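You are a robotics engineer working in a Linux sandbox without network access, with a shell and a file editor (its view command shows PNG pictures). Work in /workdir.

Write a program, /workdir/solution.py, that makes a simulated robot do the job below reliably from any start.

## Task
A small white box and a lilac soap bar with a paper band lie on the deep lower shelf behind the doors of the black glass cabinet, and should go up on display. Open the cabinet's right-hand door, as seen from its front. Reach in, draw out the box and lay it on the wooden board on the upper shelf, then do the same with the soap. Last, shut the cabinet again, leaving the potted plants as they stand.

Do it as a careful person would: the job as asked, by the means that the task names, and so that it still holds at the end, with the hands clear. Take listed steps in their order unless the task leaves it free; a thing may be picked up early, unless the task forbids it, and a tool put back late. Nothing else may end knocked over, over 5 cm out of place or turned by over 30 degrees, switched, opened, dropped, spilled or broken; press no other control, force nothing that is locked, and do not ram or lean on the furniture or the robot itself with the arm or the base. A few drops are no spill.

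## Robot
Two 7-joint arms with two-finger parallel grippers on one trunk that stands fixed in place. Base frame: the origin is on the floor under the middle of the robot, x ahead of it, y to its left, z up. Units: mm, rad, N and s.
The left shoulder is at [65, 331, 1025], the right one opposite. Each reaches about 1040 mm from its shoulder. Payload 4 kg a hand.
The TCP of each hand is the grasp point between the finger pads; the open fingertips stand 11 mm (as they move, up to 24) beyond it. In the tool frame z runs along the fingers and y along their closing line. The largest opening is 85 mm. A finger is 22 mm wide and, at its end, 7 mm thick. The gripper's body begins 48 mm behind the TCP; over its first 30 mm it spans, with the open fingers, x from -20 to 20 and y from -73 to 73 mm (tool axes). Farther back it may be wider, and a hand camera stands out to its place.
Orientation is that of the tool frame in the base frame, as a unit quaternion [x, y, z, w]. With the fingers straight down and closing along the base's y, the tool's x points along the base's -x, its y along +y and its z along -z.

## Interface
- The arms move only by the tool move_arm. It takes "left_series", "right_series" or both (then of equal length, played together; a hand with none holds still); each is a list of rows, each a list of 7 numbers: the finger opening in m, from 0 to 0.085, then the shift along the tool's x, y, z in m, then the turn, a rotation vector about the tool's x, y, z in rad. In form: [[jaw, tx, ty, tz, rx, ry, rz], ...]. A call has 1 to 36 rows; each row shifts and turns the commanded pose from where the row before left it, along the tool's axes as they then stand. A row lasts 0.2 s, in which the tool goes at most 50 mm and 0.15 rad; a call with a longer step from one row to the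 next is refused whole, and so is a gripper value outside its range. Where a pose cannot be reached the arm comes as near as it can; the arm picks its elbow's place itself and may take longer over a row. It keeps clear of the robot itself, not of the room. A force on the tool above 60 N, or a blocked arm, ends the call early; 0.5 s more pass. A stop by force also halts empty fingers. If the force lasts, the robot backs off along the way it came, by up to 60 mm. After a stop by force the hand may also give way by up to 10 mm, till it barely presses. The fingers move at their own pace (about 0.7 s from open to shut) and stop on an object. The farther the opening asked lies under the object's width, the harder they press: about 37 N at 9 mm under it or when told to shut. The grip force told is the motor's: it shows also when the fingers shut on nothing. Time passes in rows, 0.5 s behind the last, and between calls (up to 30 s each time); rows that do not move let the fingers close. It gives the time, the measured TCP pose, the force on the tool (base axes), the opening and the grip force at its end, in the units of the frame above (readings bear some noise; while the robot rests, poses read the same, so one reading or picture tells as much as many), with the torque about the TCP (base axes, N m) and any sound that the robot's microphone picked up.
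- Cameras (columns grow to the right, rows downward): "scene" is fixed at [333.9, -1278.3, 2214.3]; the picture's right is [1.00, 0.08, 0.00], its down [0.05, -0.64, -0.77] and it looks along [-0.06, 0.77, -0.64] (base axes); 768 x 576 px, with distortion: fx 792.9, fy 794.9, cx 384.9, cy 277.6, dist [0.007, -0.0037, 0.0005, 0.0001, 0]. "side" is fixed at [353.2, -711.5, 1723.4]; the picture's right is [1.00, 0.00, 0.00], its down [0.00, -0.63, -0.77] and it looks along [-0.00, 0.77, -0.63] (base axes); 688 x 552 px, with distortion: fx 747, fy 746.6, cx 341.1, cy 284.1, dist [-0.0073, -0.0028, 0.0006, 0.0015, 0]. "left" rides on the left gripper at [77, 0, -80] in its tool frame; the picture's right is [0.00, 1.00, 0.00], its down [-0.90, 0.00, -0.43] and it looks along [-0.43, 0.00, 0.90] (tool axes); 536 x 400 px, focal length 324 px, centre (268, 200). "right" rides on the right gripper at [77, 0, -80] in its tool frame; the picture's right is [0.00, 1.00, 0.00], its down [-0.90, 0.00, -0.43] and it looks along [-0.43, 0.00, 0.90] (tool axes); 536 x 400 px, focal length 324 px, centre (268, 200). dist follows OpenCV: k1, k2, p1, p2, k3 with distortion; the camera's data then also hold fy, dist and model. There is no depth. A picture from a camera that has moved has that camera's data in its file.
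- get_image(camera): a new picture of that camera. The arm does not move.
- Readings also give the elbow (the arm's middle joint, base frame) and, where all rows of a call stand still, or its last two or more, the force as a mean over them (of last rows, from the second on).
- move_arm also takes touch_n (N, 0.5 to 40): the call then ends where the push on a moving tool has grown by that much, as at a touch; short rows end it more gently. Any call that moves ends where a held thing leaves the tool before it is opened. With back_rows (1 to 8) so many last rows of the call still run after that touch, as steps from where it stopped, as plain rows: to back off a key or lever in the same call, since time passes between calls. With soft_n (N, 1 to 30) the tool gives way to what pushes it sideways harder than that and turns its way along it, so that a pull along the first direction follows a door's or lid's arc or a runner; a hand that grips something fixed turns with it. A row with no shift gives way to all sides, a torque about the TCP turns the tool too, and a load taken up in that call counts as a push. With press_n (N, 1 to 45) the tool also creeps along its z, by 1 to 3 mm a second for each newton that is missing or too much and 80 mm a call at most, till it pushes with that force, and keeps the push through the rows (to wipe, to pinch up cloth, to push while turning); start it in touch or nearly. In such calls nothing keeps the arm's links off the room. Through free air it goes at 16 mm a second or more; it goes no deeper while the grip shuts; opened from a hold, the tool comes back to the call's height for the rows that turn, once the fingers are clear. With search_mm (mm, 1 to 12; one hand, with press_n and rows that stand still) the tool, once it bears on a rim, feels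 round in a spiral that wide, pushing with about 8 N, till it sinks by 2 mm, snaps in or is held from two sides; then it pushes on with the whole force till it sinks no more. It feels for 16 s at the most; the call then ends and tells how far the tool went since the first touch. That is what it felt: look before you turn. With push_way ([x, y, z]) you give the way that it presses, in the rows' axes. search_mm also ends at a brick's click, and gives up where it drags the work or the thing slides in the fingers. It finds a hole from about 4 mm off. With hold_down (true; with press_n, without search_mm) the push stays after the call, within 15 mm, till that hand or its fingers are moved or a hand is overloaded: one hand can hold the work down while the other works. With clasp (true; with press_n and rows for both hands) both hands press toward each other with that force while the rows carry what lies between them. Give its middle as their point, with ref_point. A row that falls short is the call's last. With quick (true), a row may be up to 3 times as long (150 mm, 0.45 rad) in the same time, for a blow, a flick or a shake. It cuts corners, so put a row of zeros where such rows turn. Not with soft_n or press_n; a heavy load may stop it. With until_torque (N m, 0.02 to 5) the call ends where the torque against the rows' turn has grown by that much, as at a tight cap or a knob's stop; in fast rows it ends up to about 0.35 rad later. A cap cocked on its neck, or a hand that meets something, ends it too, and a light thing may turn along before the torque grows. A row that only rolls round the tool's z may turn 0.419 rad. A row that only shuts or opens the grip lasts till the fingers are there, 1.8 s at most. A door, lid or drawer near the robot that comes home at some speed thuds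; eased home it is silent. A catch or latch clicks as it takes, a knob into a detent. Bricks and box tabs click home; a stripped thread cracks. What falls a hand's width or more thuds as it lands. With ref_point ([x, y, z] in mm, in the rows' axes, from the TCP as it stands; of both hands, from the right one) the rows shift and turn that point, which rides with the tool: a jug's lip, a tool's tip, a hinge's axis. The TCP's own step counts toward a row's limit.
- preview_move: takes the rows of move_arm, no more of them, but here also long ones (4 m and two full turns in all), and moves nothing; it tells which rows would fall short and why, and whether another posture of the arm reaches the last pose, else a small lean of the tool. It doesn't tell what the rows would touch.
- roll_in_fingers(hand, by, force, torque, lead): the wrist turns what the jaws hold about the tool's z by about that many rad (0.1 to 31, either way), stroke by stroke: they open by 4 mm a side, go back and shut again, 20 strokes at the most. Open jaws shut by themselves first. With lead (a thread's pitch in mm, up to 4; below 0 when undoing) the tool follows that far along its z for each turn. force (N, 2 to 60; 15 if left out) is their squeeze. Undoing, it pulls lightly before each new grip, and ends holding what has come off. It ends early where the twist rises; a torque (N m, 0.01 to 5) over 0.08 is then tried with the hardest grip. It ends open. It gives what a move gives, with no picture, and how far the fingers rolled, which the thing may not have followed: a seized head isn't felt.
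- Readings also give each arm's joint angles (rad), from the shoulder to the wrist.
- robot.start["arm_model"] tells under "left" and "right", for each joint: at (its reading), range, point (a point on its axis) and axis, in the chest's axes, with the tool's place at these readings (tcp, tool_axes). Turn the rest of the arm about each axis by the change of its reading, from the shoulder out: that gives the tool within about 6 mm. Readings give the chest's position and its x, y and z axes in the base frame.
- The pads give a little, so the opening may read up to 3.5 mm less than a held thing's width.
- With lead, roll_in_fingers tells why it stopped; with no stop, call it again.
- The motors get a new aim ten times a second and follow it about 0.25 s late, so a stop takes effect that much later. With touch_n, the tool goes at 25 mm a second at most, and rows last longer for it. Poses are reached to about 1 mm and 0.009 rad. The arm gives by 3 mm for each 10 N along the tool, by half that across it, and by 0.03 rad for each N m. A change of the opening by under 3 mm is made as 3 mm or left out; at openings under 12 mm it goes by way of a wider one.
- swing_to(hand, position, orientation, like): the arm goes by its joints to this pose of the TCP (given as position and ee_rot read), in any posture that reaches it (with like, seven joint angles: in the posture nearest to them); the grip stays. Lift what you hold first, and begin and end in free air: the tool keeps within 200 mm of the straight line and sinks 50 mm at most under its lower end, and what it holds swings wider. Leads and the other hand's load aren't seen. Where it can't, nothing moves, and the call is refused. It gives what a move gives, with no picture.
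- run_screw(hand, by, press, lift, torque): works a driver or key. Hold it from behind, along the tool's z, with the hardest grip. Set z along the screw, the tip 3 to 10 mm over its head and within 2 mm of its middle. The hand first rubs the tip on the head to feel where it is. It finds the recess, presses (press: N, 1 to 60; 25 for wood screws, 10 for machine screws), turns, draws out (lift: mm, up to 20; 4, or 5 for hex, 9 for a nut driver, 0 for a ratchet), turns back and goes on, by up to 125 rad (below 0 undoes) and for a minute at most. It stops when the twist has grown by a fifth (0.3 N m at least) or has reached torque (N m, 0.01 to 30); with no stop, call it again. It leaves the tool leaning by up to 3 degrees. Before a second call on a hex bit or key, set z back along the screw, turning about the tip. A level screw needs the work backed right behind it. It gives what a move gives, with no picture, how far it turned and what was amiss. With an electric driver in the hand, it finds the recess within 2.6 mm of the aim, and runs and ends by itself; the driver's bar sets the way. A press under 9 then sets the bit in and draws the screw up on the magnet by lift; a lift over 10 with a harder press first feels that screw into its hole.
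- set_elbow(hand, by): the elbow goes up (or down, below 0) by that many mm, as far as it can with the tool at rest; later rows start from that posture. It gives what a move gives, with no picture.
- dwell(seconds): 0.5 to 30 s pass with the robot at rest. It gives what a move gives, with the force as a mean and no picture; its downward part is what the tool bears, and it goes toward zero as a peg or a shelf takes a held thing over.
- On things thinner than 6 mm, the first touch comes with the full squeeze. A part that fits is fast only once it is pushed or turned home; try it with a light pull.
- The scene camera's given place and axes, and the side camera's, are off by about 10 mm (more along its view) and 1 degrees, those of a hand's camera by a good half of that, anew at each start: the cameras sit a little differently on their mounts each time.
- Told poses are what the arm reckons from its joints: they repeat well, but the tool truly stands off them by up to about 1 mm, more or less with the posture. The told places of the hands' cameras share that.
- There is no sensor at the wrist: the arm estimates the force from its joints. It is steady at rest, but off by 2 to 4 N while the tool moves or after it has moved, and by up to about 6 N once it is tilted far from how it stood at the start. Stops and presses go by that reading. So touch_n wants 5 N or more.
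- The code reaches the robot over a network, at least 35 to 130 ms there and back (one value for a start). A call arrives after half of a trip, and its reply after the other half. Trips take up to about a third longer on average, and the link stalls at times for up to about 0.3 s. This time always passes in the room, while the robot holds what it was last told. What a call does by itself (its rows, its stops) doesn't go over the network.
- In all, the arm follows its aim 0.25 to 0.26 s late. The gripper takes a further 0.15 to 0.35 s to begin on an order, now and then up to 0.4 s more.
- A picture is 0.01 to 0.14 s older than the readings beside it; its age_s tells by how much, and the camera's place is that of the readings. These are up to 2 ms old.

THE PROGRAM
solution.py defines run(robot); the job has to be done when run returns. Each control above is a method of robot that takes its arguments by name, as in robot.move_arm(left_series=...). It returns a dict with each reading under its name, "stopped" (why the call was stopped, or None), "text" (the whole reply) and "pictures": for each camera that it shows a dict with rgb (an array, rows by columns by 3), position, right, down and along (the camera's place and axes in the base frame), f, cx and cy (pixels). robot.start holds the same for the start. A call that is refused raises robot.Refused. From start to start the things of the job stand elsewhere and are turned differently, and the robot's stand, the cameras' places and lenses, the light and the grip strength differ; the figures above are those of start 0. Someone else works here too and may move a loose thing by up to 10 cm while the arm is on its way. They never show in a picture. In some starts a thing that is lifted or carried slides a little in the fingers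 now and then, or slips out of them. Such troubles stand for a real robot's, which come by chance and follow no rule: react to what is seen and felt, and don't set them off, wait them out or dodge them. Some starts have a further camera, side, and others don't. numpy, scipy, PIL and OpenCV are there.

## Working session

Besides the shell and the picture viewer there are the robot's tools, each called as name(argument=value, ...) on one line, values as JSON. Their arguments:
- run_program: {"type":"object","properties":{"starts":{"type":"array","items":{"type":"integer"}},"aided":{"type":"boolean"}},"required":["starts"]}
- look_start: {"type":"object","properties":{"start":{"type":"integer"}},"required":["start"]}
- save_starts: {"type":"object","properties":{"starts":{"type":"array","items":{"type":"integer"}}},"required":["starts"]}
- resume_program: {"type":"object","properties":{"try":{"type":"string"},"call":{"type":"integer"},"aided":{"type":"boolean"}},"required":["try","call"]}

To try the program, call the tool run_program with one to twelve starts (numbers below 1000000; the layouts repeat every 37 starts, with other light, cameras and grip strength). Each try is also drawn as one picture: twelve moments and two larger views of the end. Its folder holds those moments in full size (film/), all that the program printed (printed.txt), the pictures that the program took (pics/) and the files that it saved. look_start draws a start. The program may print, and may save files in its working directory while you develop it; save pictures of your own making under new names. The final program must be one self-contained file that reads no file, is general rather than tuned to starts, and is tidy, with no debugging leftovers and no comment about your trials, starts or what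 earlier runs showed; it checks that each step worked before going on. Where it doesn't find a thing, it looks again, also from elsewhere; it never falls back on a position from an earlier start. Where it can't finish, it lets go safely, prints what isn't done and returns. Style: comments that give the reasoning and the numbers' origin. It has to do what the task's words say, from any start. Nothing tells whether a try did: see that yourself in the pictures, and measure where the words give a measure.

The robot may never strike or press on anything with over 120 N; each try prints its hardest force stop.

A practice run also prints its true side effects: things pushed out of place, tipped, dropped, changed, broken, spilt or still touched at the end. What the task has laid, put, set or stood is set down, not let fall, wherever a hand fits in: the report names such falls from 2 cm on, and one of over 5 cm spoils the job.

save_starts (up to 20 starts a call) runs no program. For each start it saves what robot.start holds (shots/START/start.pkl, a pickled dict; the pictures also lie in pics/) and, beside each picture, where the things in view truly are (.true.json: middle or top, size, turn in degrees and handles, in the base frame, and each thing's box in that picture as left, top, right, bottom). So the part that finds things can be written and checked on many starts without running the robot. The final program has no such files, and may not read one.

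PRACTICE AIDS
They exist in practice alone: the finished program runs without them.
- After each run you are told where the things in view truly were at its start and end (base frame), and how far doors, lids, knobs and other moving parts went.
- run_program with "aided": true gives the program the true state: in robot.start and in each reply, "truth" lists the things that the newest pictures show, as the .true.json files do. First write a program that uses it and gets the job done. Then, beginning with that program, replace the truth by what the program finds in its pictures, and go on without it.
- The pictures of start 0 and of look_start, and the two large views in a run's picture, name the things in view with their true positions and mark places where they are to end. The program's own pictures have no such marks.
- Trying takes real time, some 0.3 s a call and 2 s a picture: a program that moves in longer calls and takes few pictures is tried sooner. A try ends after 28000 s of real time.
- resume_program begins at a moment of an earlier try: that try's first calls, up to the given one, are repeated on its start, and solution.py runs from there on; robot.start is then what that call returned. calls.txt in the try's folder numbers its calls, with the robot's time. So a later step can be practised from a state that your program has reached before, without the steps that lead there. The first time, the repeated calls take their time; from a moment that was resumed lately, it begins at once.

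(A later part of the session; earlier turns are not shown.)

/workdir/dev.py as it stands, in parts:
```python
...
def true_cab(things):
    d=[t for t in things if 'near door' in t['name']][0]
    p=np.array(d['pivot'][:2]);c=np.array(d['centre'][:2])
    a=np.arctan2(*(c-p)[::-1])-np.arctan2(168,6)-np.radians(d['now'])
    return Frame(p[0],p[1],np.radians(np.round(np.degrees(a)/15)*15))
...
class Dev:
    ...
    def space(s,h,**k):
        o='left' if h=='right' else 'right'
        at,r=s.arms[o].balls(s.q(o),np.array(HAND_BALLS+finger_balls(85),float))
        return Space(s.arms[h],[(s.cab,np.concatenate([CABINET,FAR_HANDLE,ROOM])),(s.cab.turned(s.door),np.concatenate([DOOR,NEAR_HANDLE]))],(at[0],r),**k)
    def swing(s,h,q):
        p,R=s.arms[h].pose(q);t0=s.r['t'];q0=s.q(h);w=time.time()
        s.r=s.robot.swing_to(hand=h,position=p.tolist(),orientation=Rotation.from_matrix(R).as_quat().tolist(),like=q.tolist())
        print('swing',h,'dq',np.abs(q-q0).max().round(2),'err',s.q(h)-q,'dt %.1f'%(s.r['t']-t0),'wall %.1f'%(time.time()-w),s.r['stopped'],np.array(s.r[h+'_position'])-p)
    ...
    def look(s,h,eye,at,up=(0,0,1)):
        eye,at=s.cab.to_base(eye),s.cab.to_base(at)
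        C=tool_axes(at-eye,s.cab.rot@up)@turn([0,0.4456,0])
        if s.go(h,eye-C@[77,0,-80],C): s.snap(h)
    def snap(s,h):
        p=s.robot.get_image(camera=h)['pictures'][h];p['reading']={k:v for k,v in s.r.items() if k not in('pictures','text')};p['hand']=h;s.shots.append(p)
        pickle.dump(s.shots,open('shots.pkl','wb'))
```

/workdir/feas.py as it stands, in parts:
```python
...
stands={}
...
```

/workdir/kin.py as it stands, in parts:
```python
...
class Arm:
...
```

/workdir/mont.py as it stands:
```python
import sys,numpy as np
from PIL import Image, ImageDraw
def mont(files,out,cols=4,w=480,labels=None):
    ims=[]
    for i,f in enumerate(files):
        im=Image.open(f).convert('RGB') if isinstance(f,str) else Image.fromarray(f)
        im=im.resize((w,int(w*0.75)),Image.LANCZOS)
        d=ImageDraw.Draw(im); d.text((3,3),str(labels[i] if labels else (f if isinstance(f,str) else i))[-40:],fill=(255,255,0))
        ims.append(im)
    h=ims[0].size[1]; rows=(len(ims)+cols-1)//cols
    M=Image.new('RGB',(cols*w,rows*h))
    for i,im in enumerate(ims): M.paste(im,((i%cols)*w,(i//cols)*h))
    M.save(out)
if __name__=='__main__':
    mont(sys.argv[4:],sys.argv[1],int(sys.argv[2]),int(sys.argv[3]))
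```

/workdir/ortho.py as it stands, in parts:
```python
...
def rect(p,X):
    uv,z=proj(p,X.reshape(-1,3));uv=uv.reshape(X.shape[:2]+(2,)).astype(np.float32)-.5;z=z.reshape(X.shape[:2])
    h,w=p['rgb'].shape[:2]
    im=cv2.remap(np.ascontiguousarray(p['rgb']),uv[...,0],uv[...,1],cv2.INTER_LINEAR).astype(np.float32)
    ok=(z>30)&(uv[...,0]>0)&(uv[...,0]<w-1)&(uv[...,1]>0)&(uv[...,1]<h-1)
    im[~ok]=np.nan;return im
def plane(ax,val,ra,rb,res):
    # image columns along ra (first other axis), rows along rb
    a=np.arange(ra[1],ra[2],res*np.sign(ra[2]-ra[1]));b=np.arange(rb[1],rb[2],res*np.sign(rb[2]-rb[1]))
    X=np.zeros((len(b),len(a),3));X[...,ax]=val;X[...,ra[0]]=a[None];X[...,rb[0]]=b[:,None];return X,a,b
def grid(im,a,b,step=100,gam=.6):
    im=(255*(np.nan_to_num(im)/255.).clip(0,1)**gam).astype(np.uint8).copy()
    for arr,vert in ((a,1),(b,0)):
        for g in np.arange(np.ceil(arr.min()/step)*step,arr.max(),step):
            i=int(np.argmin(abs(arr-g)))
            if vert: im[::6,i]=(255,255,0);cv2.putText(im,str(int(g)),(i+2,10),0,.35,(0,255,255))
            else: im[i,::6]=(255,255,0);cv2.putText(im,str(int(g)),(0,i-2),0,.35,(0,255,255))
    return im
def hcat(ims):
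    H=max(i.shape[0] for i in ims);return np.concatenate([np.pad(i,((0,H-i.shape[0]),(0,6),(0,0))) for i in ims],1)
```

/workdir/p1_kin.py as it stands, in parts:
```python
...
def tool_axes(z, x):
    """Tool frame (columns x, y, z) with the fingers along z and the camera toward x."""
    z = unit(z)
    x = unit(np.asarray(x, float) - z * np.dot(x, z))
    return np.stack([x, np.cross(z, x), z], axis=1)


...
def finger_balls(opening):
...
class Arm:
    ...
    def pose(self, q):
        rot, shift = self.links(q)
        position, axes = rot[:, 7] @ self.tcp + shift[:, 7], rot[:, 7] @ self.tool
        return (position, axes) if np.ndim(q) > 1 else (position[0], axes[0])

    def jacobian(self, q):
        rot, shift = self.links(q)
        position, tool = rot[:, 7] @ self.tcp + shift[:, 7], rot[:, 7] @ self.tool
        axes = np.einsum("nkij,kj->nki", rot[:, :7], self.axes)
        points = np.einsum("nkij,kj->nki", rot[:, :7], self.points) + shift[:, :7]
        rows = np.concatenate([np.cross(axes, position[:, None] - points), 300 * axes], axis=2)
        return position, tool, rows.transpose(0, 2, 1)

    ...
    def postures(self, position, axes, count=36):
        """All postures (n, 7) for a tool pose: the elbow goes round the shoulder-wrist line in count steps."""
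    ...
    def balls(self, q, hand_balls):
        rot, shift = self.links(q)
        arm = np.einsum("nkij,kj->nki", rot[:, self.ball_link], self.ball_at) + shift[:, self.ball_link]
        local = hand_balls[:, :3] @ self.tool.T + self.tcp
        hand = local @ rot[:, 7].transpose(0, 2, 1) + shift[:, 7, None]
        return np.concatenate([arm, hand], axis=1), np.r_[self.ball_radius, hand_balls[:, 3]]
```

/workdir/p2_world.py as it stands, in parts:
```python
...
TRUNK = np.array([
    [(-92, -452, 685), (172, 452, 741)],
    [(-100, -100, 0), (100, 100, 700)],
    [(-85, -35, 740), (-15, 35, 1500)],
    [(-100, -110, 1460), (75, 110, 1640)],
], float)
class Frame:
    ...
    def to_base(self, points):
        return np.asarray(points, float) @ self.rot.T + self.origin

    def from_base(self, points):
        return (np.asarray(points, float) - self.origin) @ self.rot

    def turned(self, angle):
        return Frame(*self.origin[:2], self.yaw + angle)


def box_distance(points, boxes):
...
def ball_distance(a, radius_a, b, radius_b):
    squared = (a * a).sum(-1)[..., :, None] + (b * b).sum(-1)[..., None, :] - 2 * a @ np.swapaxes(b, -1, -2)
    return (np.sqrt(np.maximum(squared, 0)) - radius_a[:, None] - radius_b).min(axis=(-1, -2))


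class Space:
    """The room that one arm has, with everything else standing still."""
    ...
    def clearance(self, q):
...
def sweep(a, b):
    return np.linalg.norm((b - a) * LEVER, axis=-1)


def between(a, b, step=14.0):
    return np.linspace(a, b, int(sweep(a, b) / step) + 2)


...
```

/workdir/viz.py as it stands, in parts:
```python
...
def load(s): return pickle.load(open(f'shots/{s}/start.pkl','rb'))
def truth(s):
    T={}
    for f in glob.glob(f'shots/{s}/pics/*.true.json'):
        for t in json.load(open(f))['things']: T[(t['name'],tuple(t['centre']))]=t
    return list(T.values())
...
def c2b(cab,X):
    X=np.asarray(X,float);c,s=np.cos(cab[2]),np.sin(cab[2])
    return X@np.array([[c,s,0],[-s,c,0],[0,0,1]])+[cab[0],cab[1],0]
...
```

```bash
cd /workdir; cat > feas2.py <<'E'
from feas import *
st=viz.load(0);arms={h:Arm(st,h) for h in ('left','right')}
def grip(az,pitch,roll): return tool_axes([np.cos(az)*np.cos(pitch),np.sin(az)*np.cos(pitch),-np.sin(pitch)],[0,0,roll])
for key,ss in stands.items():
    cab=Frame(key[0],key[1],np.radians(key[2]));print(key,ss)
    for h in arms:
        o='left' if h=='right' else 'right'
        at,r=arms[o].balls(np.array([0,-.3,0,.5,0,.5,0]),np.array(HAND_BALLS,float));out=[]
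        for door in (0,20,40,55,65,75,85,95):
            D=cab.turned(np.radians(door))
            sp=Space(arms[h],[(cab,np.concatenate([CABINET[:8],CABINET[9:],ROOM]))],(at[0],r),12,touchable=[(cab,CABINET[8:9]),(D,DOOR)])
            ok=[]
            for a in range(-90,61,15):
                for pitch in (0,25,45,-25):
                    Q=arms[h].postures(D.to_base(HANDLE+[-14*np.cos(np.radians(a)),-14*np.sin(np.radians(a)),0]),D.rot@grip(np.radians(a),np.radians(pitch),1),24)
                    if len(Q) and sp.clearance(Q).max()>15: ok.append(a);break
            out.append('%d:'%door+('%4d..%-4d'%(min(ok),max(ok)) if ok else '    --    '))
        print('  ',h[0],*out)
E
python3 feas2.py
cat > v4.py <<'E'
from ortho import *
S=pickle.load(open('runs/004_start10/shots.pkl','rb'));cab=np.array([573,-266,0])
out=[]
X,a,b=plane(1,324,(0,-80,60),(2,1160,950),.4);out.append(grid(rect(S[3],c2b(cab,X)),a,b,20))
X,a,b=plane(2,1049,(1,420,-60),(0,460,0),.9);out.append(grid(rect(S[1],c2b(cab,X)),a,b,50))
X,a,b=plane(2,743,(1,420,-60),(0,460,0),.9);out.append(grid(rect(S[2],c2b(cab,X)),a,b,50))
Image.fromarray(hcat(out)).save('tmp/m1.png')
E
python3 v4.py
```

```text
(473, -166, 0) [0, 3, 18]
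   l 0: -60..60   20: -30..60   40:   0..30   55: -30..0    65: -45..-30  75: -75..-45  85: -90..-75  95:    --    
   r 0: -45..60   20: -30..60   40: -60..60   55: -90..60   65: -45..60   75: -75..60   85: -90..60   95: -90..60  
(664, 217, 45) [1, 16, 23]
   l 0: -30..60   20: -30..60   40: -60..30   55: -90..0    65: -90..-15  75: -90..-45  85: -90..-60  95: -90..-90 
   r 0: -30..60   20: -45..60   40: -75..60   55: -90..60   65: -90..45   75: -90..30   85: -75..15   95: -90..0   
(523, -16, 0) [2, 4, 8]
   l 0: -60..60   20: -90..60   40: -30..60   55: -45..30   65: -75..30   75: -90..0    85: -60..-30  95: -90..-60 
   r 0:   0..60   20: -30..60   40: -30..60   55: -75..60   65: -90..60   75: -90..60   85: -60..60   95: -90..60  
(523, -216, 0) [5, 11, 12, 13, 17, 21]
   l 0: -60..60   20: -90..60   40: -60..30   55: -90..0    65: -60..-30  75: -75..-60  85: -90..-90  95:    --    
   r 0: -45..60   20: -75..60   40: -90..60   55: -45..60   65: -60..60   75: -75..60   85: -90..60   95: -30..60  
(423, -416, 0) [6, 36]
   l 0: -60..45   20: -90..30   40: -45..-30  55:    --     65:    --     75:    --     85:    --     95:    --    
   r 0: -60..30   20: -90..30   40: -45..60   55:  30..60   65:    --     75:    --     85:    --     95: -90..30  
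(664, 5, 45) [7, 14, 20, 22, 26, 28, 29, 30, 33]
   l 0: -30..60   20: -60..30   40: -90..-15  55: -90..-45  65: -90..-75  75: -90..-90  85:    --     95:    --    
   r 0: -60..60   20: -90..60   40: -90..60   55: -30..60   65: -30..45   75: -60..30   85: -75..15   95: -90..0   
(629, 40, 45) [9, 19]
   l 0: -30..60   20: -60..45   40: -60..0    55: -90..-30  65: -90..-90  75:    --     85:    --     95:    --    
   r 0: -45..60   20: -75..60   40: -60..60   55: -90..60   65: -30..60   75: -45..45   85: -60..30   95: -90..0   
(573, -266, 0) [10, 15, 31, 35]
   l 0: -60..60   20: -90..60   40: -75..30   55: -90..0    65: -60..-60  75: -90..-75  85:    --     95:    --    
   r 0: -45..60   20: -90..60   40: -90..60   55: -90..60   65: -75..60   75: -90..60   85: -30..60   95: -45..60  
(664, 76, 45) [24, 25, 27, 32]
   l 0: -30..60   20: -45..45   40: -90..0    55: -90..-30  65: -90..-60  75: -90..-75  85: -90..-90  95:    --    
   r 0: -60..60   20: -75..60   40: -90..60   55: -90..60   65: -30..60   75: -45..30   85: -75..15   95: -90..0   
(523, -416, 0) [34]
   l 0: -60..45   20: -90..30   40: -90..-30  55: -75..-75  65:    --     75:    --     85:    --     95:    --    
   r 0: -60..60   20: -90..60   40: -90..60   55: -75..60   65: -30..60   75: -45..60   85: -75..60   95: -90..30  
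```

View /workdir/tmp/m1.png

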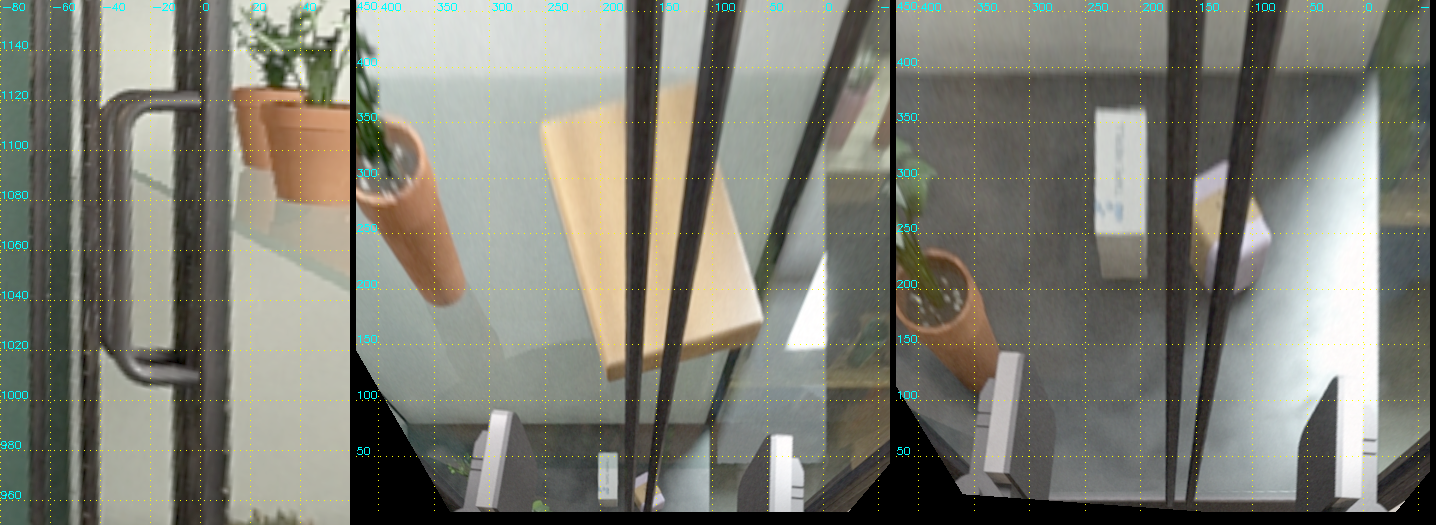

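```bash
cd /workdir; cat > fitpol2.py <<'E'
from dev import *
st=pickle.load(open('shots/10/start.pkl','rb'));arms={h:Arm(st,h) for h in ('left','right')}
log=pickle.load(open('runs/005_start10/log.pkl','rb'))
H=np.array(HAND_BALLS+finger_balls(85),float)
ot,orr=arms['right'].balls(np.array(st['right_joint angles']),H)
for h,q0,rows,q1,p1,r1 in log[:8]:
    a=arms[h];at,r=a.balls(q1,H);sp=Space(a,[],None)
    print([ (round(float((box_distance(at[:,sp.moving],TRUNK[i:i+1])-r[sp.moving]).min())),int(np.argmin(box_distance(at[:,sp.moving],TRUNK[i:i+1])-r[sp.moving]))+5) for i in range(4)],ball_distance(at,r,ot[0],orr),ball_distance(at[:,sp.far],r[sp.far],at[:,sp.near],r[sp.near]),a.jacobian(q1)[0],at[0,7].round())
print(list(enumerate(a.ball_link.tolist())))
E
python3 fitpol2.py
```

```text
[(43, 25), (90, 9), (91, 9), (293, 7)] [126.506] [179.123] [[ 389.934 -155.863  820.502]] [ 181.  -58. 1133.]
[(43, 25), (90, 9), (91, 9), (293, 7)] [126.506] [179.123] [[ 389.934 -155.863  820.502]] [ 181.  -58. 1133.]
[(44, 25), (88, 9), (75, 9), (283, 7)] [143.969] [172.141] [[ 373.308 -145.113  821.659]] [ 136.  -70. 1133.]
[(43, 25), (89, 9), (92, 9), (281, 7)] [137.593] [178.534] [[ 390.059 -156.069  820.978]] [ 145.  -67. 1136.]
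[(44, 25), (89, 9), (75, 9), (282, 7)] [144.307] [172.132] [[ 372.978 -145.51   821.972]] [ 134.  -70. 1133.]
[(43, 25), (89, 9), (91, 9), (281, 7)] [137.98] [178.529] [[ 389.896 -156.169  821.086]] [ 144.  -67. 1136.]
[(42, 36), (87, 25), (17, 19), (288, 8)] [156.814] [152.171] [[ 320.737 -114.84   823.344]] [  39.  -79. 1121.]
[(43, 25), (87, 9), (60, 7), (277, 8)] [162.47] [177.438] [[ 389.733 -156.218  820.942]] [  87.  -76. 1132.]
[(0, 0), (1, 0), (2, 0), (3, 1), (4, 1), (5, 2), (6, 2), (7, 3), (8, 3), (9, 5), (10, 5), (11, 3), (12, 3), (13, 3), (14, 3), (15, 3), (16, 3), (17, 3), (18, 4), (19, 4), (20, 4), (21, 4), (22, 4), (23, 4), (24, 4), (25, 6), (26, 6), (27, 6), (28, 6)]
```

```bash
cd /workdir; cat > solution.py <<'E'
import sys;sys.path.insert(0,'/workdir')
from dev import *
def run(robot):
    d=Dev(robot);log=[];h='right';a=d.arms[h];rng=np.random.default_rng(1)
    sp=d.space(h);n=0
    while n<30:
        q0=d.q(h);q=np.clip(q0+rng.normal(size=7)*.3,a.low,a.high)
        if sp.clearance(between(q0,q)).min()<60 or a.pose(between(q0,q))[0][:,2].min()<min(a.pose(q0)[0][2],a.pose(q)[0][2])-30: continue
        n+=1
        try: d.swing(h,q);log.append((q0,q,d.q(h)))
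        except robot.Refused as e: print('ref',e,q)
        if n%10==0: q0=d.q(h);d.swing(h,q);log.append((q0,q,d.q(h)))
    pickle.dump(log,open('log.pkl','wb'))
    for q0,q,q1 in log:
        J=a.jacobian(q)[2][0];nv=np.linalg.svd(J)[2][-1];nv*=np.sign(nv[2])
        print('E',q.round(2),nv.round(2),'err %.3f'%(nv@(q1-q)),'came %.2f'%(nv@(q-q0)))
E
```

```text
(no output)
```

run_program(starts=[16], aided=true)

```text
start 16: the program ran to its end; ended at 67 s after 33 calls; force stops 1, the hardest at 60 N; side effects: none; picture: runs/006_start16/film.png
truly, at the start (base frame, mm): glass plant cabinet near door middle [549.0, 340.0, 1047.0], turned to 0.0 degrees (shut 0.0, open 105.0); tape refill box middle [697.0, 555.0, 756.0], turned 45.0 degrees; serving board middle [818.0, 477.0, 1056.0], turned 49.0 degrees; lavender soap middle [806.0, 503.0, 756.0], turned -12.0 degrees; glass plant cabinet far door middle [312.0, 577.0, 1047.0], turned to 0.0 degrees (shut 0.0, open 105.0); tiny pilea middle [409.0, 630.0, 1100.0], turned 0.0 degrees; tiny fern middle [566.0, 608.0, 1105.0], turned 2.0 degrees
truly, at the end (base frame, mm): glass plant cabinet near door middle [549.0, 340.0, 1047.0], turned to 0.0 degrees (shut 0.0, open 105.0); tape refill box middle [697.0, 555.0, 756.0], turned 45.0 degrees; serving board middle [818.0, 477.0, 1056.0], turned 49.0 degrees; lavender soap middle [806.0, 503.0, 756.0], turned -12.0 degrees; glass plant cabinet far door middle [312.0, 577.0, 1047.0], turned to 0.0 degrees (shut 0.0, open 105.0); tiny pilea middle [409.0, 630.0, 1100.0], turned 0.0 degrees; tiny fern middle [566.0, 608.0, 1105.0], turned 2.0 degrees
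truly, parts that move: glass plant cabinet near door turns from 0 (shut) to 105 (open) degrees: 0 at the start, 0 to 0 on the way, 0 at the end; glass plant cabinet far door turns from 0 (shut) to 105 (open) degrees: 0 at the start, 0 to 0 on the way, 0 at the end
.64 0.65 1.11 0.35 1.93 1.39] [ 0.35  0.13  0.79  0.02 -0.33 -0.11  0.34] err -0.062 came 0.39
E [0.81 0.64 0.65 1.11 0.35 1.93 1.39] [ 0.35  0.13  0.79  0.02 -0.33 -0.11  0.34] err -0.063 came 0.06
E [1.12 0.69 0.77 0.79 0.92 1.99 1.05] [ 0.25  0.13  0.78  0.02 -0.48 -0.22  0.19] err 0.032 came -0.12
E [1.07 0.59 0.81 0.7  1.12 1.89 1.02] [ 0.24  0.11  0.78  0.02 -0.52 -0.21  0.11] err -0.003 came -0.12
E [0.87 0.43 0.43 0.86 0.78 1.67 1.12] [ 0.38  0.05  0.8   0.02 -0.4  -0.16  0.16] err -0.004 came -0.19
E [0.66 0.1  0.45 0.8  0.84 1.19 1.66] [ 0.6   0.01  0.77  0.02 -0.18 -0.06  0.06] err -0.050 came -0.06
E [ 0.45 -0.36  0.6   0.69  0.95  1.09  1.64] [-0.52  0.12  0.22  0.01 -0.76 -0.23  0.19] err 0.007 came 0.03
E [ 0.51 -0.59  0.8   0.56  0.69  1.11  1.77] [-0.24  0.11  0.51  0.01 -0.78 -0.14  0.2 ] err 0.004 came 0.29
E [ 0.49 -0.5   1.11  0.29  0.52  1.21  0.96] [-0.12  0.07  0.62  0.01 -0.76 -0.05  0.11] err -0.172 came 0.22
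E [ 1.46 -0.61  0.75  0.69  0.7   0.67  1.61] [-0.25  0.11  0.39  0.01 -0.81 -0.15  0.3 ] err 0.024 came -0.19
E [ 1.71 -0.74  0.67  0.83  0.4   0.8   1.67] [-0.26  0.12  0.38  0.01 -0.79 -0.11  0.36] err -0.020 came 0.11
E [ 1.71 -0.74  0.67  0.83  0.4   0.8   1.67] [-0.26  0.12  0.38  0.01 -0.79 -0.11  0.36] err -0.021 came 0.02
E [ 1.51 -1.16  0.6   0.57  0.72  0.84  1.9 ] [-0.15  0.07  0.57  0.01 -0.76 -0.14  0.21] err 0.007 came -0.23
E [ 1.56 -1.08  0.36  0.75  1.25  0.77  1.74] [-0.24  0.06  0.55  0.01 -0.73 -0.28  0.14] err 0.055 came -0.52
E [ 1.5  -1.22  0.18  0.8   1.12  1.18  1.74] [-0.25  0.03  0.59  0.02 -0.7  -0.28  0.15] err 0.072 came -0.18
E [ 1.58 -0.93  0.13  1.22  0.88  0.93  1.64] [-0.4   0.03  0.33  0.01 -0.71 -0.33  0.34] err 0.025 came 0.12
E [ 1.52 -1.35  0.13  0.73  1.28  0.89  1.45] [-0.22  0.01  0.61  0.02 -0.7  -0.27  0.11] err 0.099 came -0.32
E [ 1.25 -1.38  0.09  0.47  0.89  0.85  1.37] [-0.14 -0.01  0.63  0.02 -0.74 -0.14  0.15] err -0.169 came 0.18
E [ 1.79 -0.94  0.17  0.95  0.76  1.06  1.46] [-0.33  0.03  0.44  0.01 -0.74 -0.25  0.3 ] err 0.016 came 0.17
E [ 1.63 -0.88  0.36  0.98  0.51  0.88  1.73] [-0.31  0.08  0.37  0.01 -0.77 -0.16  0.38] err 0.014 came 0.43
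E [ 1.62 -1.38  0.61  1.11  0.76  0.78  1.98] [-0.22  0.14  0.48  0.01 -0.72 -0.24  0.36] err 0.036 came -0.02
E [ 1.29 -1.21  0.48  1.31  1.04  0.55  1.98] [-0.28  0.12  0.38  0.01 -0.72 -0.33  0.37] err 0.265 came -0.09
E [ 1.29 -1.21  0.48  1.31  1.04  0.55  1.98] [-0.28  0.12  0.38  0.01 -0.72 -0.33  0.37] err 0.265 came -0.27
```

```bash
cd /workdir; grep -E '^(E|ref)' runs/006*/printed.txt; grep swing runs/006*/printed.txt | awk '{print $4,$(NF-8),$(NF-7),$(NF-6),$(NF-5)}' | head -12
```

```text
ref it found no way there; nothing moved [ 0.413 -0.746  1.022  0.085  0.401  1.126  1.285]
E [1.01 0.77 0.19 0.2  0.22 1.99 2.12] [ 0.09 -0.01  0.75  0.02 -0.65 -0.02  0.08] err 0.068 came -0.12
E [1.2  0.87 0.33 0.24 0.35 1.75 2.07] [ 0.09  0.    0.74  0.02 -0.66 -0.03  0.09] err 0.018 came -0.02
E [1.26 0.95 0.97 0.08 0.22 1.99 2.27] [ 0.04  0.01  0.73  0.03 -0.69 -0.01  0.04] err 0.010 came 0.54
E [0.95 0.99 0.84 0.19 0.45 1.48 2.34] [ 0.06  0.03  0.72  0.02 -0.69 -0.03  0.07] err 0.040 came -0.25
E [0.48 0.98 0.73 0.35 0.47 1.03 2.01] [ 0.1   0.05  0.69  0.02 -0.7  -0.06  0.14] err -0.013 came -0.20
E [0.75 1.18 0.53 0.38 0.61 1.15 2.26] [ 0.11  0.04  0.69  0.02 -0.7  -0.08  0.13] err 0.002 came -0.17
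E [0.68 0.98 0.61 0.6  0.81 1.73 2.32] [ 0.18  0.08  0.74  0.02 -0.6  -0.16  0.16] err 0.005 came -0.18
E [0.5  0.95 0.59 0.63 0.8  1.79 1.82] [ 0.19  0.08  0.75  0.02 -0.58 -0.17  0.17] err 0.043 came -0.14
E [0.76 0.78 0.27 0.82 1.17 1.93 1.88] [ 0.29  0.03  0.77  0.02 -0.49 -0.25  0.12] err 0.019 came -0.43
E [0.81 0.64 0.65 1.11 0.35 1.93 1.39] [ 0.35  0.13  0.79  0.02 -0.33 -0.11  0.34] err -0.062 came 0.39
E [0.81 0.64 0.65 1.11 0.35 1.93 1.39] [ 0.35  0.13  0.79  0.02 -0.33 -0.11  0.34] err -0.063 came 0.06
E [1.12 0.69 0.77 0.79 0.92 1.99 1.05] [ 0.25  0.13  0.78  0.02 -0.48 -0.22  0.19] err 0.032 came -0.12
E [1.07 0.59 0.81 0.7  1.12 1.89 1.02] [ 0.24  0.11  0.78  0.02 -0.52 -0.21  0.11] err -0.003 came -0.12
E [0.87 0.43 0.43 0.86 0.78 1.67 1.12] [ 0.38  0.05  0.8   0.02 -0.4  -0.16  0.16] err -0.004 came -0.19
E [0.66 0.1  0.45 0.8  0.84 1.19 1.66] [ 0.6   0.01  0.77  0.02 -0.18 -0.06  0.06] err -0.050 came -0.06
E [ 0.45 -0.36  0.6   0.69  0.95  1.09  1.64] [-0.52  0.12  0.22  0.01 -0.76 -0.23  0.19] err 0.007 came 0.03
E [ 0.51 -0.59  0.8   0.56  0.69  1.11  1.77] [-0.24  0.11  0.51  0.01 -0.78 -0.14  0.2 ] err 0.004 came 0.29
E [ 0.49 -0.5   1.11  0.29  0.52  1.21  0.96] [-0.12  0.07  0.62  0.01 -0.76 -0.05  0.11] err -0.172 came 0.22
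E [ 1.46 -0.61  0.75  0.69  0.7   0.67  1.61] [-0.25  0.11  0.39  0.01 -0.81 -0.15  0.3 ] err 0.024 came -0.19
E [ 1.71 -0.74  0.67  0.83  0.4   0.8   1.67] [-0.26  0.12  0.38  0.01 -0.79 -0.11  0.36] err -0.020 came 0.11
E [ 1.71 -0.74  0.67  0.83  0.4   0.8   1.67] [-0.26  0.12  0.38  0.01 -0.79 -0.11  0.36] err -0.021 came 0.02
E [ 1.51 -1.16  0.6   0.57  0.72  0.84  1.9 ] [-0.15  0.07  0.57  0.01 -0.76 -0.14  0.21] err 0.007 came -0.23
E [ 1.56 -1.08  0.36  0.75  1.25  0.77  1.74] [-0.24  0.06  0.55  0.01 -0.73 -0.28  0.14] err 0.055 came -0.52
E [ 1.5  -1.22  0.18  0.8   1.12  1.18  1.74] [-0.25  0.03  0.59  0.02 -0.7  -0.28  0.15] err 0.072 came -0.18
E [ 1.58 -0.93  0.13  1.22  0.88  0.93  1.64] [-0.4   0.03  0.33  0.01 -0.71 -0.33  0.34] err 0.025 came 0.12
E [ 1.52 -1.35  0.13  0.73  1.28  0.89  1.45] [-0.22  0.01  0.61  0.02 -0.7  -0.27  0.11] err 0.099 came -0.32
E [ 1.25 -1.38  0.09  0.47  0.89  0.85  1.37] [-0.14 -0.01  0.63  0.02 -0.74 -0.14  0.15] err -0.169 came 0.18
E [ 1.79 -0.94  0.17  0.95  0.76  1.06  1.46] [-0.33  0.03  0.44  0.01 -0.74 -0.25  0.3 ] err 0.016 came 0.17
E [ 1.63 -0.88  0.36  0.98  0.51  0.88  1.73] [-0.31  0.08  0.37  0.01 -0.77 -0.16  0.38] err 0.014 came 0.43
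E [ 1.62 -1.38  0.61  1.11  0.76  0.78  1.98] [-0.22  0.14  0.48  0.01 -0.72 -0.24  0.36] err 0.036 came -0.02
E [ 1.29 -1.21  0.48  1.31  1.04  0.55  1.98] [-0.28  0.12  0.38  0.01 -0.72 -0.33  0.37] err 0.265 came -0.09
E [ 1.29 -1.21  0.48  1.31  1.04  0.55  1.98] [-0.28  0.12  0.38  0.01 -0.72 -0.33  0.37] err 0.265 came -0.27
0.39 dt 1.7 wall 3.2
0.22 0.006] dt 1.6 wall
0.64 -0.008] dt 2.5 wall
0.49 0.024] dt 2.2 wall
0.49 2.1 wall 3.6 None
0.27 dt 2.2 wall 3.9
0.59 dt 3.2 wall 5.8
0.5 0.012] dt 2.2 wall
0.4 dt 1.9 wall 3.7
0.81 dt 3.1 wall 5.4
0.05 dt 0.7 wall 1.2
0.55 dt 2.3 wall 4.0
```

```bash
cd /workdir; grep swing runs/006*/printed.txt | grep -v None | cut -c1-400; grep -n swing runs/006*/printed.txt | head -4 | cut -c1-200
```

```text
swing right dq 0.74 err [ 0.042  0.107 -0.141  0.141  0.187 -0.011  0.465] dt 1.8 wall 3.6 stopped (right hand): the force on the tool passed its limit at 60 N (the readings are from after the stop); the commanded pose is now the measured one [133.386  30.471   6.623]
swing right dq 0.5 err [-0.001  0.08   0.022  0.055 -0.113  0.013  0.08 ] dt 1.9 wall 4.0 stopped (right hand): the arm was blocked (forearm on something outside); the commanded pose is now the measured one [ 9.998 93.476 66.273]
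swing right dq 0.31 err [0.255 0.102 0.074 0.337 0.268 0.018 0.096] dt 1.8 wall 4.7 stopped (right hand): the arm was blocked; the commanded pose is now the measured one [277.338 186.809  90.495]
1:swing right dq 0.39 err [ 0.011 -0.011  0.052  0.028 -0.042 -0.018  0.   ] dt 1.7 wall 3.2 None [ 0.179  0.153 -0.754]
2:swing right dq 0.22 err [-0.003  0.014  0.014 -0.028 -0.014  0.017  0.006] dt 1.6 wall 2.8 None [-0.016  0.59  -0.386]
3:swing right dq 0.64 err [ 0.018 -0.01   0.01   0.039 -0.002 -0.022 -0.008] dt 2.5 wall 4.4 None [-0.307  0.191 -0.046]
4:swing right dq 0.49 err [-0.025  0.021  0.022 -0.075 -0.039  0.043  0.024] dt 2.2 wall 4.4 None [-0.058  0.757  0.765]
```

```bash
cd /workdir; grep -n swing runs/006*/printed.txt | grep -v None | cut -c1-30; python3 - <<'E'
from dev import *
import viz
st=viz.load(16);a=Arm(st,'right');cab=true_cab(viz.truth(16))
log=pickle.load(open('runs/006_start16/log.pkl','rb'))
for i,(q0,q,q1) in enumerate(log):
    if i>=16:
        at,r=a.balls(q1,np.zeros((1,4)))
        print(i+1,'elbow',at[0,7].round(),'wrist',at[0,9].round(),'tcp',at[0,-1].round(),'cab: wrist',cab.from_base(at[0,9]).round(),'tcp',cab.from_base(at[0,-1]).round(),'miss',np.linalg.norm(a.pose(q)[0]-a.pose(q1)[0]).round())
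E
ls runs/006_start16/film; python3 mont.py tmp/m1.png 3 512 $(ls runs/006_start16/film/* | sed -n '8p;11p;12p')
```

```text
19:swing right dq 0.74 err [ 0
27:swing right dq 0.5 err [-0.
28:swing right dq 0.31 err [0.
17 elbow [-112. -442. 1392.] wrist [ -84. -551. 1686.] tcp [  98. -801. 1707.] cab: wrist [-1072.   -14.  1686.] tcp [-1121.  -320.  1707.] miss 38.0
18 elbow [ -78. -433. 1409.] wrist [ -65. -532. 1707.] tcp [  91. -800. 1713.] cab: wrist [-1045.   -15.  1707.] tcp [-1124.  -314.  1713.] miss 137.0
19 elbow [  52. -576. 1366.] wrist [ 172. -610. 1655.] tcp [ 445. -584. 1800.] cab: wrist [-933. -237. 1655.] tcp [-722. -412. 1800.] miss 1.0
20 elbow [ 123. -614. 1330.] wrist [ 256. -602. 1615.] tcp [ 477. -422. 1735.] cab: wrist [-868. -291. 1615.] tcp [-584. -319. 1735.] miss 1.0
21 elbow [ 122. -614. 1330.] wrist [ 255. -603. 1615.] tcp [ 476. -422. 1736.] cab: wrist [-869. -291. 1615.] tcp [-585. -319. 1736.] miss 1.0
22 elbow [  60. -718. 1188.] wrist [ 127. -918. 1422.] tcp [ 392. -942. 1581.] cab: wrist [-1182.  -423.  1422.] tcp [-1012.  -627.  1581.] miss 2.0
23 elbow [  72. -702. 1222.] wrist [ 130. -821. 1508.] tcp [ 391. -856. 1672.] cab: wrist [-1111.  -356.  1508.] tcp [-952. -566. 1672.] miss 0.0
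24 elbow [  46. -726. 1169.] wrist [  64. -870. 1448.] tcp [ 347. -828. 1566.] cab: wrist [-1193.  -345.  1448.] tcp [-963. -515. 1566.] miss 1.0
25 elbow [  79. -667. 1277.] wrist [ 107. -586. 1579.] tcp [ 318. -385. 1687.] cab: wrist [-961. -174. 1579.] tcp [-670. -181. 1687.] miss 2.0
26 elbow [  64. -732. 1150.] wrist [  70. -891. 1422.] tcp [ 317. -905. 1609.] cab: wrist [-1203.  -364.  1422.] tcp [-1039.  -549.  1609.] miss 114.0
27 elbow [  56. -734. 1144.] wrist [  63. -890. 1418.] tcp [ 304. -911. 1612.] cab: wrist [-1208.  -358.  1418.] tcp [-1052.  -543.  1612.] miss 345.0
28 elbow [ 153. -659. 1272.] wrist [ 184. -659. 1585.] tcp [ 350. -429. 1710.] cab: wrist [-959. -279. 1585.] tcp [-679. -235. 1710.] miss 1.0
29 elbow [  99. -654. 1291.] wrist [ 179. -633. 1594.] tcp [ 363. -422. 1727.] cab: wrist [-944. -258. 1594.] tcp [-665. -239. 1727.] miss 1.0
30 elbow [  99. -743. 1099.] wrist [ 255. -841. 1354.] tcp [ 521. -749. 1484.] cab: wrist [-1037.  -459.  1354.] tcp [-784. -582. 1484.] miss 1.0
31 elbow [ -85. -475. 1392.] wrist [  86. -728. 1474.] tcp [ 357. -723. 1624.] cab: wrist [-1077.  -259.  1474.] tcp [-882. -448. 1624.] miss 0.0
32 elbow [ -86. -476. 1392.] wrist [  86. -728. 1474.] tcp [ 357. -724. 1624.] cab: wrist [-1077.  -259.  1474.] tcp [-882. -448. 1624.] miss 1.0
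00_0s.png
01_6s.png
02_12s.png
03_18s.png
04_23s.png
05_29s.png
06_41s.png
07_47s.png
08_53s.png
09_59s.png
10_67s.png
11_67s.png
```

View /workdir/tmp/m1.png

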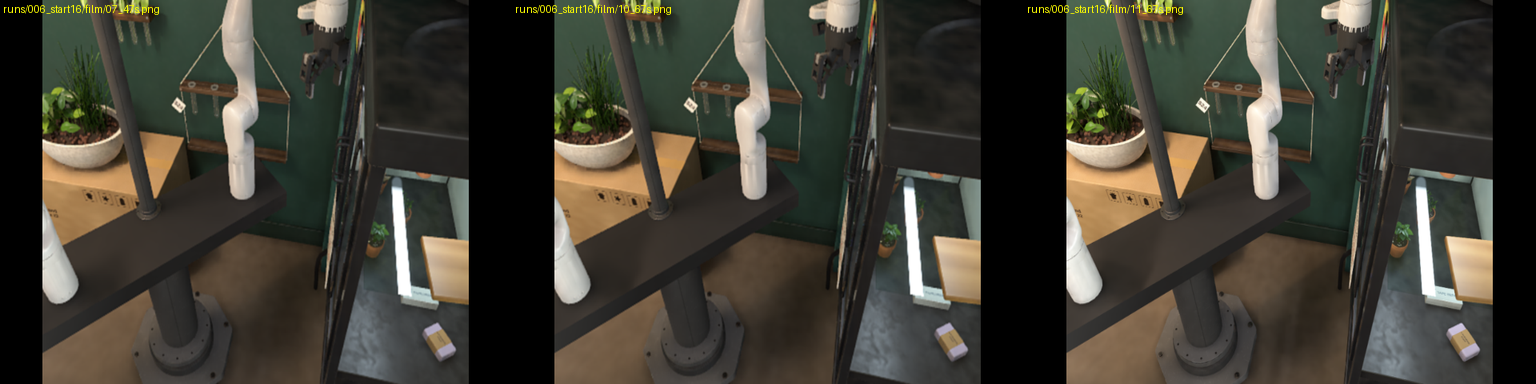

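```bash
cd /workdir; grep swing runs/006*/printed.txt | sed -n '29,33p' | cut -c1-120; python3 - <<'E'
from dev import *
import viz
st=viz.load(16);a=Arm(st,'right');cab=true_cab(viz.truth(16))
log=pickle.load(open('runs/006_start16/log.pkl','rb'))
for i in (29,30,31):
    q0,q,q1=log[i];print(q0,q,q1)
    at,r=a.balls(q,np.zeros((1,4)));print('wanted elbow',at[0,7].round(),cab.from_base(at[0,7]).round(),cab.from_base(at[0,9]).round())
for i,(q0,q,q1) in enumerate(log):
    print(i+1,'%.2f'%np.abs(q1-q).max(),end='; ')
E
cat > solution.py <<'E'
import sys;sys.path.insert(0,'/workdir')
from dev import *
def run(robot):
    d=Dev(robot)
    for eye,at in (((-500,-350,1300),(-1200,-350,1200)),((-520,-330,1330),(-1200,100,1350)),((-500,-300,1350),(-600,-1000,1200))):
        d.look('right',eye,at)
    d.look('right',(-450,-150,1450),(-300,700,1600))
    d.look('right',(-500,100,1500),(0,400,1600))
E
```

```text
swing right dq 0.27 err [-0.009  0.002  0.006  0.003 -0.01  -0.003  0.002] dt 1.5 wall 2.7 None [ 0.149 -0.05  -0.158]
swing right dq 0.51 err [-0.005  0.004  0.016 -0.003 -0.028 -0.002  0.018] dt 2.0 wall 4.2 None [ 0.159  0.336 -0.293]
swing right dq 0.32 err [-0.562  0.724  1.161  0.02   0.481 -1.566 -1.567] dt 5.9 wall 10.5 None [-0.03   0.545 -0.431]
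swing right dq 1.57 err [-0.562  0.723  1.161  0.02   0.481 -1.566 -1.568] dt 0.8 wall 1.7 None [-0.33   0.045 -0.331]
[ 1.62  -0.876  0.361  0.981  0.501  0.878  1.731] [ 1.618 -1.381  0.614  1.106  0.763  0.777  1.979] [ 1.613 -1.377  0.63   1.103  0.735  0.775  1.997]
wanted elbow [ 101. -743. 1097.] [-1077.  -281.  1097.] [-1037.  -458.  1355.]
[ 1.613 -1.377  0.63   1.103  0.735  0.775  1.997] [ 1.295 -1.206  0.483  1.305  1.037  0.554  1.982] [ 0.733 -0.482  1.644  1.325  1.518 -1.012  0.415]
wanted elbow [ -27. -716. 1170.] [-1148.  -171.  1170.] [-1080.  -277.  1459.]
[ 0.733 -0.482  1.644  1.325  1.518 -1.012  0.415] [ 1.295 -1.206  0.483  1.305  1.037  0.554  1.982] [ 0.733 -0.483  1.644  1.325  1.518 -1.012  0.414]
wanted elbow [ -27. -716. 1170.] [-1148.  -171.  1170.] [-1080.  -277.  1459.]
1 0.05; 2 0.03; 3 0.04; 4 0.07; 5 0.03; 6 0.01; 7 0.00; 8 0.03; 9 0.01; 10 0.05; 11 0.05; 12 0.02; 13 0.00; 14 0.00; 15 0.04; 16 0.01; 17 0.10; 18 0.47; 19 0.02; 20 0.02; 21 0.02; 22 0.02; 23 0.04; 24 0.05; 25 0.02; 26 0.11; 27 0.34; 28 0.01; 29 0.01; 30 0.03; 31 1.57; 32 1.57; 
```

run_program(starts=[16], aided=true)

```text
start 16: the program ran to its end; ended at 0 s after 5 calls; force stops 0; side effects: none; picture: runs/007_start16/film.png
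truly, at the start (base frame, mm): glass plant cabinet near door middle [549.0, 340.0, 1047.0], turned to 0.0 degrees (shut 0.0, open 105.0); tape refill box middle [697.0, 555.0, 756.0], turned 45.0 degrees; serving board middle [818.0, 477.0, 1056.0], turned 49.0 degrees; lavender soap middle [806.0, 503.0, 756.0], turned -12.0 degrees; glass plant cabinet far door middle [312.0, 577.0, 1047.0], turned to 0.0 degrees (shut 0.0, open 105.0); tiny pilea middle [409.0, 630.0, 1100.0], turned 0.0 degrees; tiny fern middle [566.0, 608.0, 1105.0], turned 2.0 degrees
truly, at the end (base frame, mm): glass plant cabinet near door middle [549.0, 340.0, 1047.0], turned to 0.0 degrees (shut 0.0, open 105.0); tape refill box middle [697.0, 555.0, 756.0], turned 45.0 degrees; serving board middle [818.0, 477.0, 1056.0], turned 49.0 degrees; lavender soap middle [806.0, 503.0, 756.0], turned -12.0 degrees; glass plant cabinet far door middle [312.0, 577.0, 1047.0], turned to 0.0 degrees (shut 0.0, open 105.0); tiny pilea middle [409.0, 630.0, 1100.0], turned 0.0 degrees; tiny fern middle [566.0, 608.0, 1105.0], turned 2.0 degrees
truly, parts that move: glass plant cabinet near door turns from 0 (shut) to 105 (open) degrees: 0 at the start, 0 to 0 on the way, 0 at the end; glass plant cabinet far door turns from 0 (shut) to 105 (open) degrees: 0 at the start, 0 to 0 on the way, 0 at the end
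path 2 0.0
REFUSED it found no way there; nothing moved
path 2 0.0
REFUSED it found no way there; nothing moved
path 2 0.0
REFUSED it found no way there; nothing moved
path 2 0.0
REFUSED it found no way there; nothing moved
path 2 0.0
REFUSED it found no way there; nothing moved
```

```bash
cd /workdir; cat > solution.py <<'E'
import sys;sys.path.insert(0,'/workdir')
from dev import *
def run(robot):
    d=Dev(robot);h='right';a=d.arms[h]
    def go(q):
        for x in np.linspace(d.q(h),q,int(np.abs(q-d.q(h)).max()/.6)+2)[1:]:
            try: d.swing(h,x)
            except robot.Refused as e: print('ref',e,x);return
    go(np.array([-.3,.1,0,1.0,0,.6,0]));d.snap(h)
    go(np.array([-.9,.1,0,1.0,0,.3,0]));d.snap(h)
    for by in (-20,-50,-100,-100,60,300,-10,-40):
        q0=d.q(h);e0=d.r['right_elbow'];t=d.r['t'];d.r=robot.set_elbow(hand=h,by=by);print('elbow',by,np.array(d.r['right_elbow'])-e0,d.q(h),d.r['t']-t,d.r['stopped'],d.r['text'].split('\n')[0])
    go(np.array([-1.8,-.2,0,1.0,0,.6,0]));d.snap(h)
    go(np.array([.3,.1,0,1.2,0,.3,0]));d.snap(h)
    go(np.array([.6,.3,0,1.3,0,0.1,0]));d.snap(h)
    # a pose just behind the shut door's glass
    p,R=a.pose(d.q(h));print(d.cab.from_base(p))
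    Q=a.postures(d.cab.to_base([30,100,1200]),d.cab.rot@tool_axes([1,0,-.3],[0,0,1]));print(len(Q))
    try: d.swing(h,Q[np.argmin(sweep(Q,d.q(h)))])
    except robot.Refused as e: print('ref',e)
E
```

```text
(no output)
```

run_program(starts=[16], aided=true)

```text
start 16: the program ran to its end; ended at 53 s after 29 calls; force stops 2, the hardest at 84 N; side effects: cabinet near door is still touched; picture: runs/008_start16/film.png
truly, at the start (base frame, mm): glass plant cabinet near door middle [549.0, 340.0, 1047.0], turned to 0.0 degrees (shut 0.0, open 105.0); tape refill box middle [697.0, 555.0, 756.0], turned 45.0 degrees; serving board middle [818.0, 477.0, 1056.0], turned 49.0 degrees; lavender soap middle [806.0, 503.0, 756.0], turned -12.0 degrees; glass plant cabinet far door middle [312.0, 577.0, 1047.0], turned to 0.0 degrees (shut 0.0, open 105.0); tiny pilea middle [409.0, 630.0, 1100.0], turned 0.0 degrees; tiny fern middle [566.0, 608.0, 1105.0], turned 2.0 degrees
truly, at the end (base frame, mm): glass plant cabinet near door middle [549.0, 340.0, 1047.0], turned to -0.0 degrees (shut 0.0, open 105.0); tape refill box middle [697.0, 555.0, 756.0], turned 45.0 degrees; serving board middle [818.0, 477.0, 1056.0], turned 49.0 degrees; lavender soap middle [806.0, 503.0, 756.0], turned -12.0 degrees; glass plant cabinet far door middle [312.0, 577.0, 1047.0], turned to 0.0 degrees (shut 0.0, open 105.0); tiny pilea middle [409.0, 630.0, 1100.0], turned 0.0 degrees; tiny fern middle [566.0, 608.0, 1105.0], turned 2.0 degrees
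truly, parts that move: glass plant cabinet near door turns from 0 (shut) to 105 (open) degrees: 0 at the start, 0 to 0 on the way, -0 at the end; glass plant cabinet far door turns from 0 (shut) to 105 (open) degrees: 0 at the start, 0 to 0 on the way, 0 at the end; mirror ball turns from 0 (shut) to 360 (open) degrees: 0 at the start, 0 to 0 on the way, 0 at the end
1  0.035 -0.002 -0.003  0.004  0.002] dt 1.5 wall 2.9 None [-0.044 -0.32   0.24 ]
elbow -20 [-56.  -78.8 -14.8] [-1.763  0.302 -1.401  0.97   1.175  0.485 -0.703] 3.6999999999999993 None t: 16.4
elbow -50 [  -2.9 -103.   -45.2] [-1.67   0.565 -1.946  0.974  1.81   0.841 -0.771] 2.200000000000003 None t: 18.6
elbow -100 [168.  -86.1 -98.8] [-1.107  0.913 -2.787  0.991  2.78   1.396 -0.302] 2.8999999999999986 None t: 21.5
elbow -100 [24.  6. -5.] [-1.035  0.927 -2.876  0.995  2.89   1.426 -0.227] 1.0 None t: 22.5
elbow 60 [-145.    16.    58.7] [-1.475  0.744 -2.292  0.983  2.201  1.11  -0.646] 2.3000000000000007 None t: 24.8
elbow 300 [ -6.  230.2 104.2] [-1.358  0.131 -0.581  0.99   0.354  0.309 -0.246] 4.800000000000001 None t: 29.6
elbow -10 [-22.1 -29.3  -4.9] [-1.676  0.209 -1.096  0.979  0.822  0.374 -0.541] 1.8999999999999986 None t: 31.5
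elbow -40 [ -26.  -109.7  -39.1] [-1.724  0.497 -1.817  0.974  1.663  0.735 -0.792] 2.6000000000000014 None t: 34.1
swing right dq 0.45 err [ 0.013 -0.026  0.075  0.003 -0.079 -0.036  0.027] dt 2.1 wall 3.4 None [ 0.131  0.151 -0.158]
swing right dq 0.38 err [ 0.024 -0.01   0.051  0.006 -0.04  -0.016  0.021] dt 1.9 wall 3.0 None [-0.769 -0.083 -0.279]
swing right dq 0.4 err [ 0.013  0.029 -0.091 -0.001  0.139  0.019 -0.113] dt 1.9 wall 3.3 None [ 32.216  -9.474 -11.589]
swing right dq 0.56 err [ 0.062  0.207 -0.538 -0.01   0.586  0.063 -0.346] dt 1.0 wall 1.7 stopped (right hand): the force on the tool passed its limit at 69 N (the readings are from after the stop); the commanded pose is now the measured one [ 202.945 -116.91   -93.522]
swing right dq 0.51 err [ 0.032 -0.002  0.036  0.004 -0.005 -0.003 -0.001] dt 2.3 wall 3.5 None [ 0.629  0.315 -0.371]
swing right dq 0.48 err [ 0.012 -0.003  0.012  0.008  0.004 -0.007 -0.003] dt 2.1 wall 3.6 None [ 0.352  0.838 -0.296]
swing right dq 0.5 err [-0.029  0.002 -0.037  0.     0.02   0.    -0.014] dt 2.1 wall 3.4 None [-0.144  0.119 -0.123]
swing right dq 0.54 err [-0.029 -0.001 -0.035  0.006  0.026 -0.007 -0.019] dt 2.0 wall 3.0 None [-0.491 -0.052 -0.501]
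swing right dq 0.33 err [ 0.018  0.     0.021  0.004  0.003 -0.004 -0.012] dt 1.8 wall 2.2 None [-0.028  0.542  0.117]
[ -80.695  -95.206 1376.085]
130
swing right dq 0.41 err [-0.13  -0.133 -0.055  0.064  0.174 -0.036 -0.122] dt 1.8 wall 3.5 stopped (right hand): the force on the tool passed its limit at 84 N (the readings are from after the stop); the commanded pose is now the measured one [ 37.797 -83.824  77.9  ]
```

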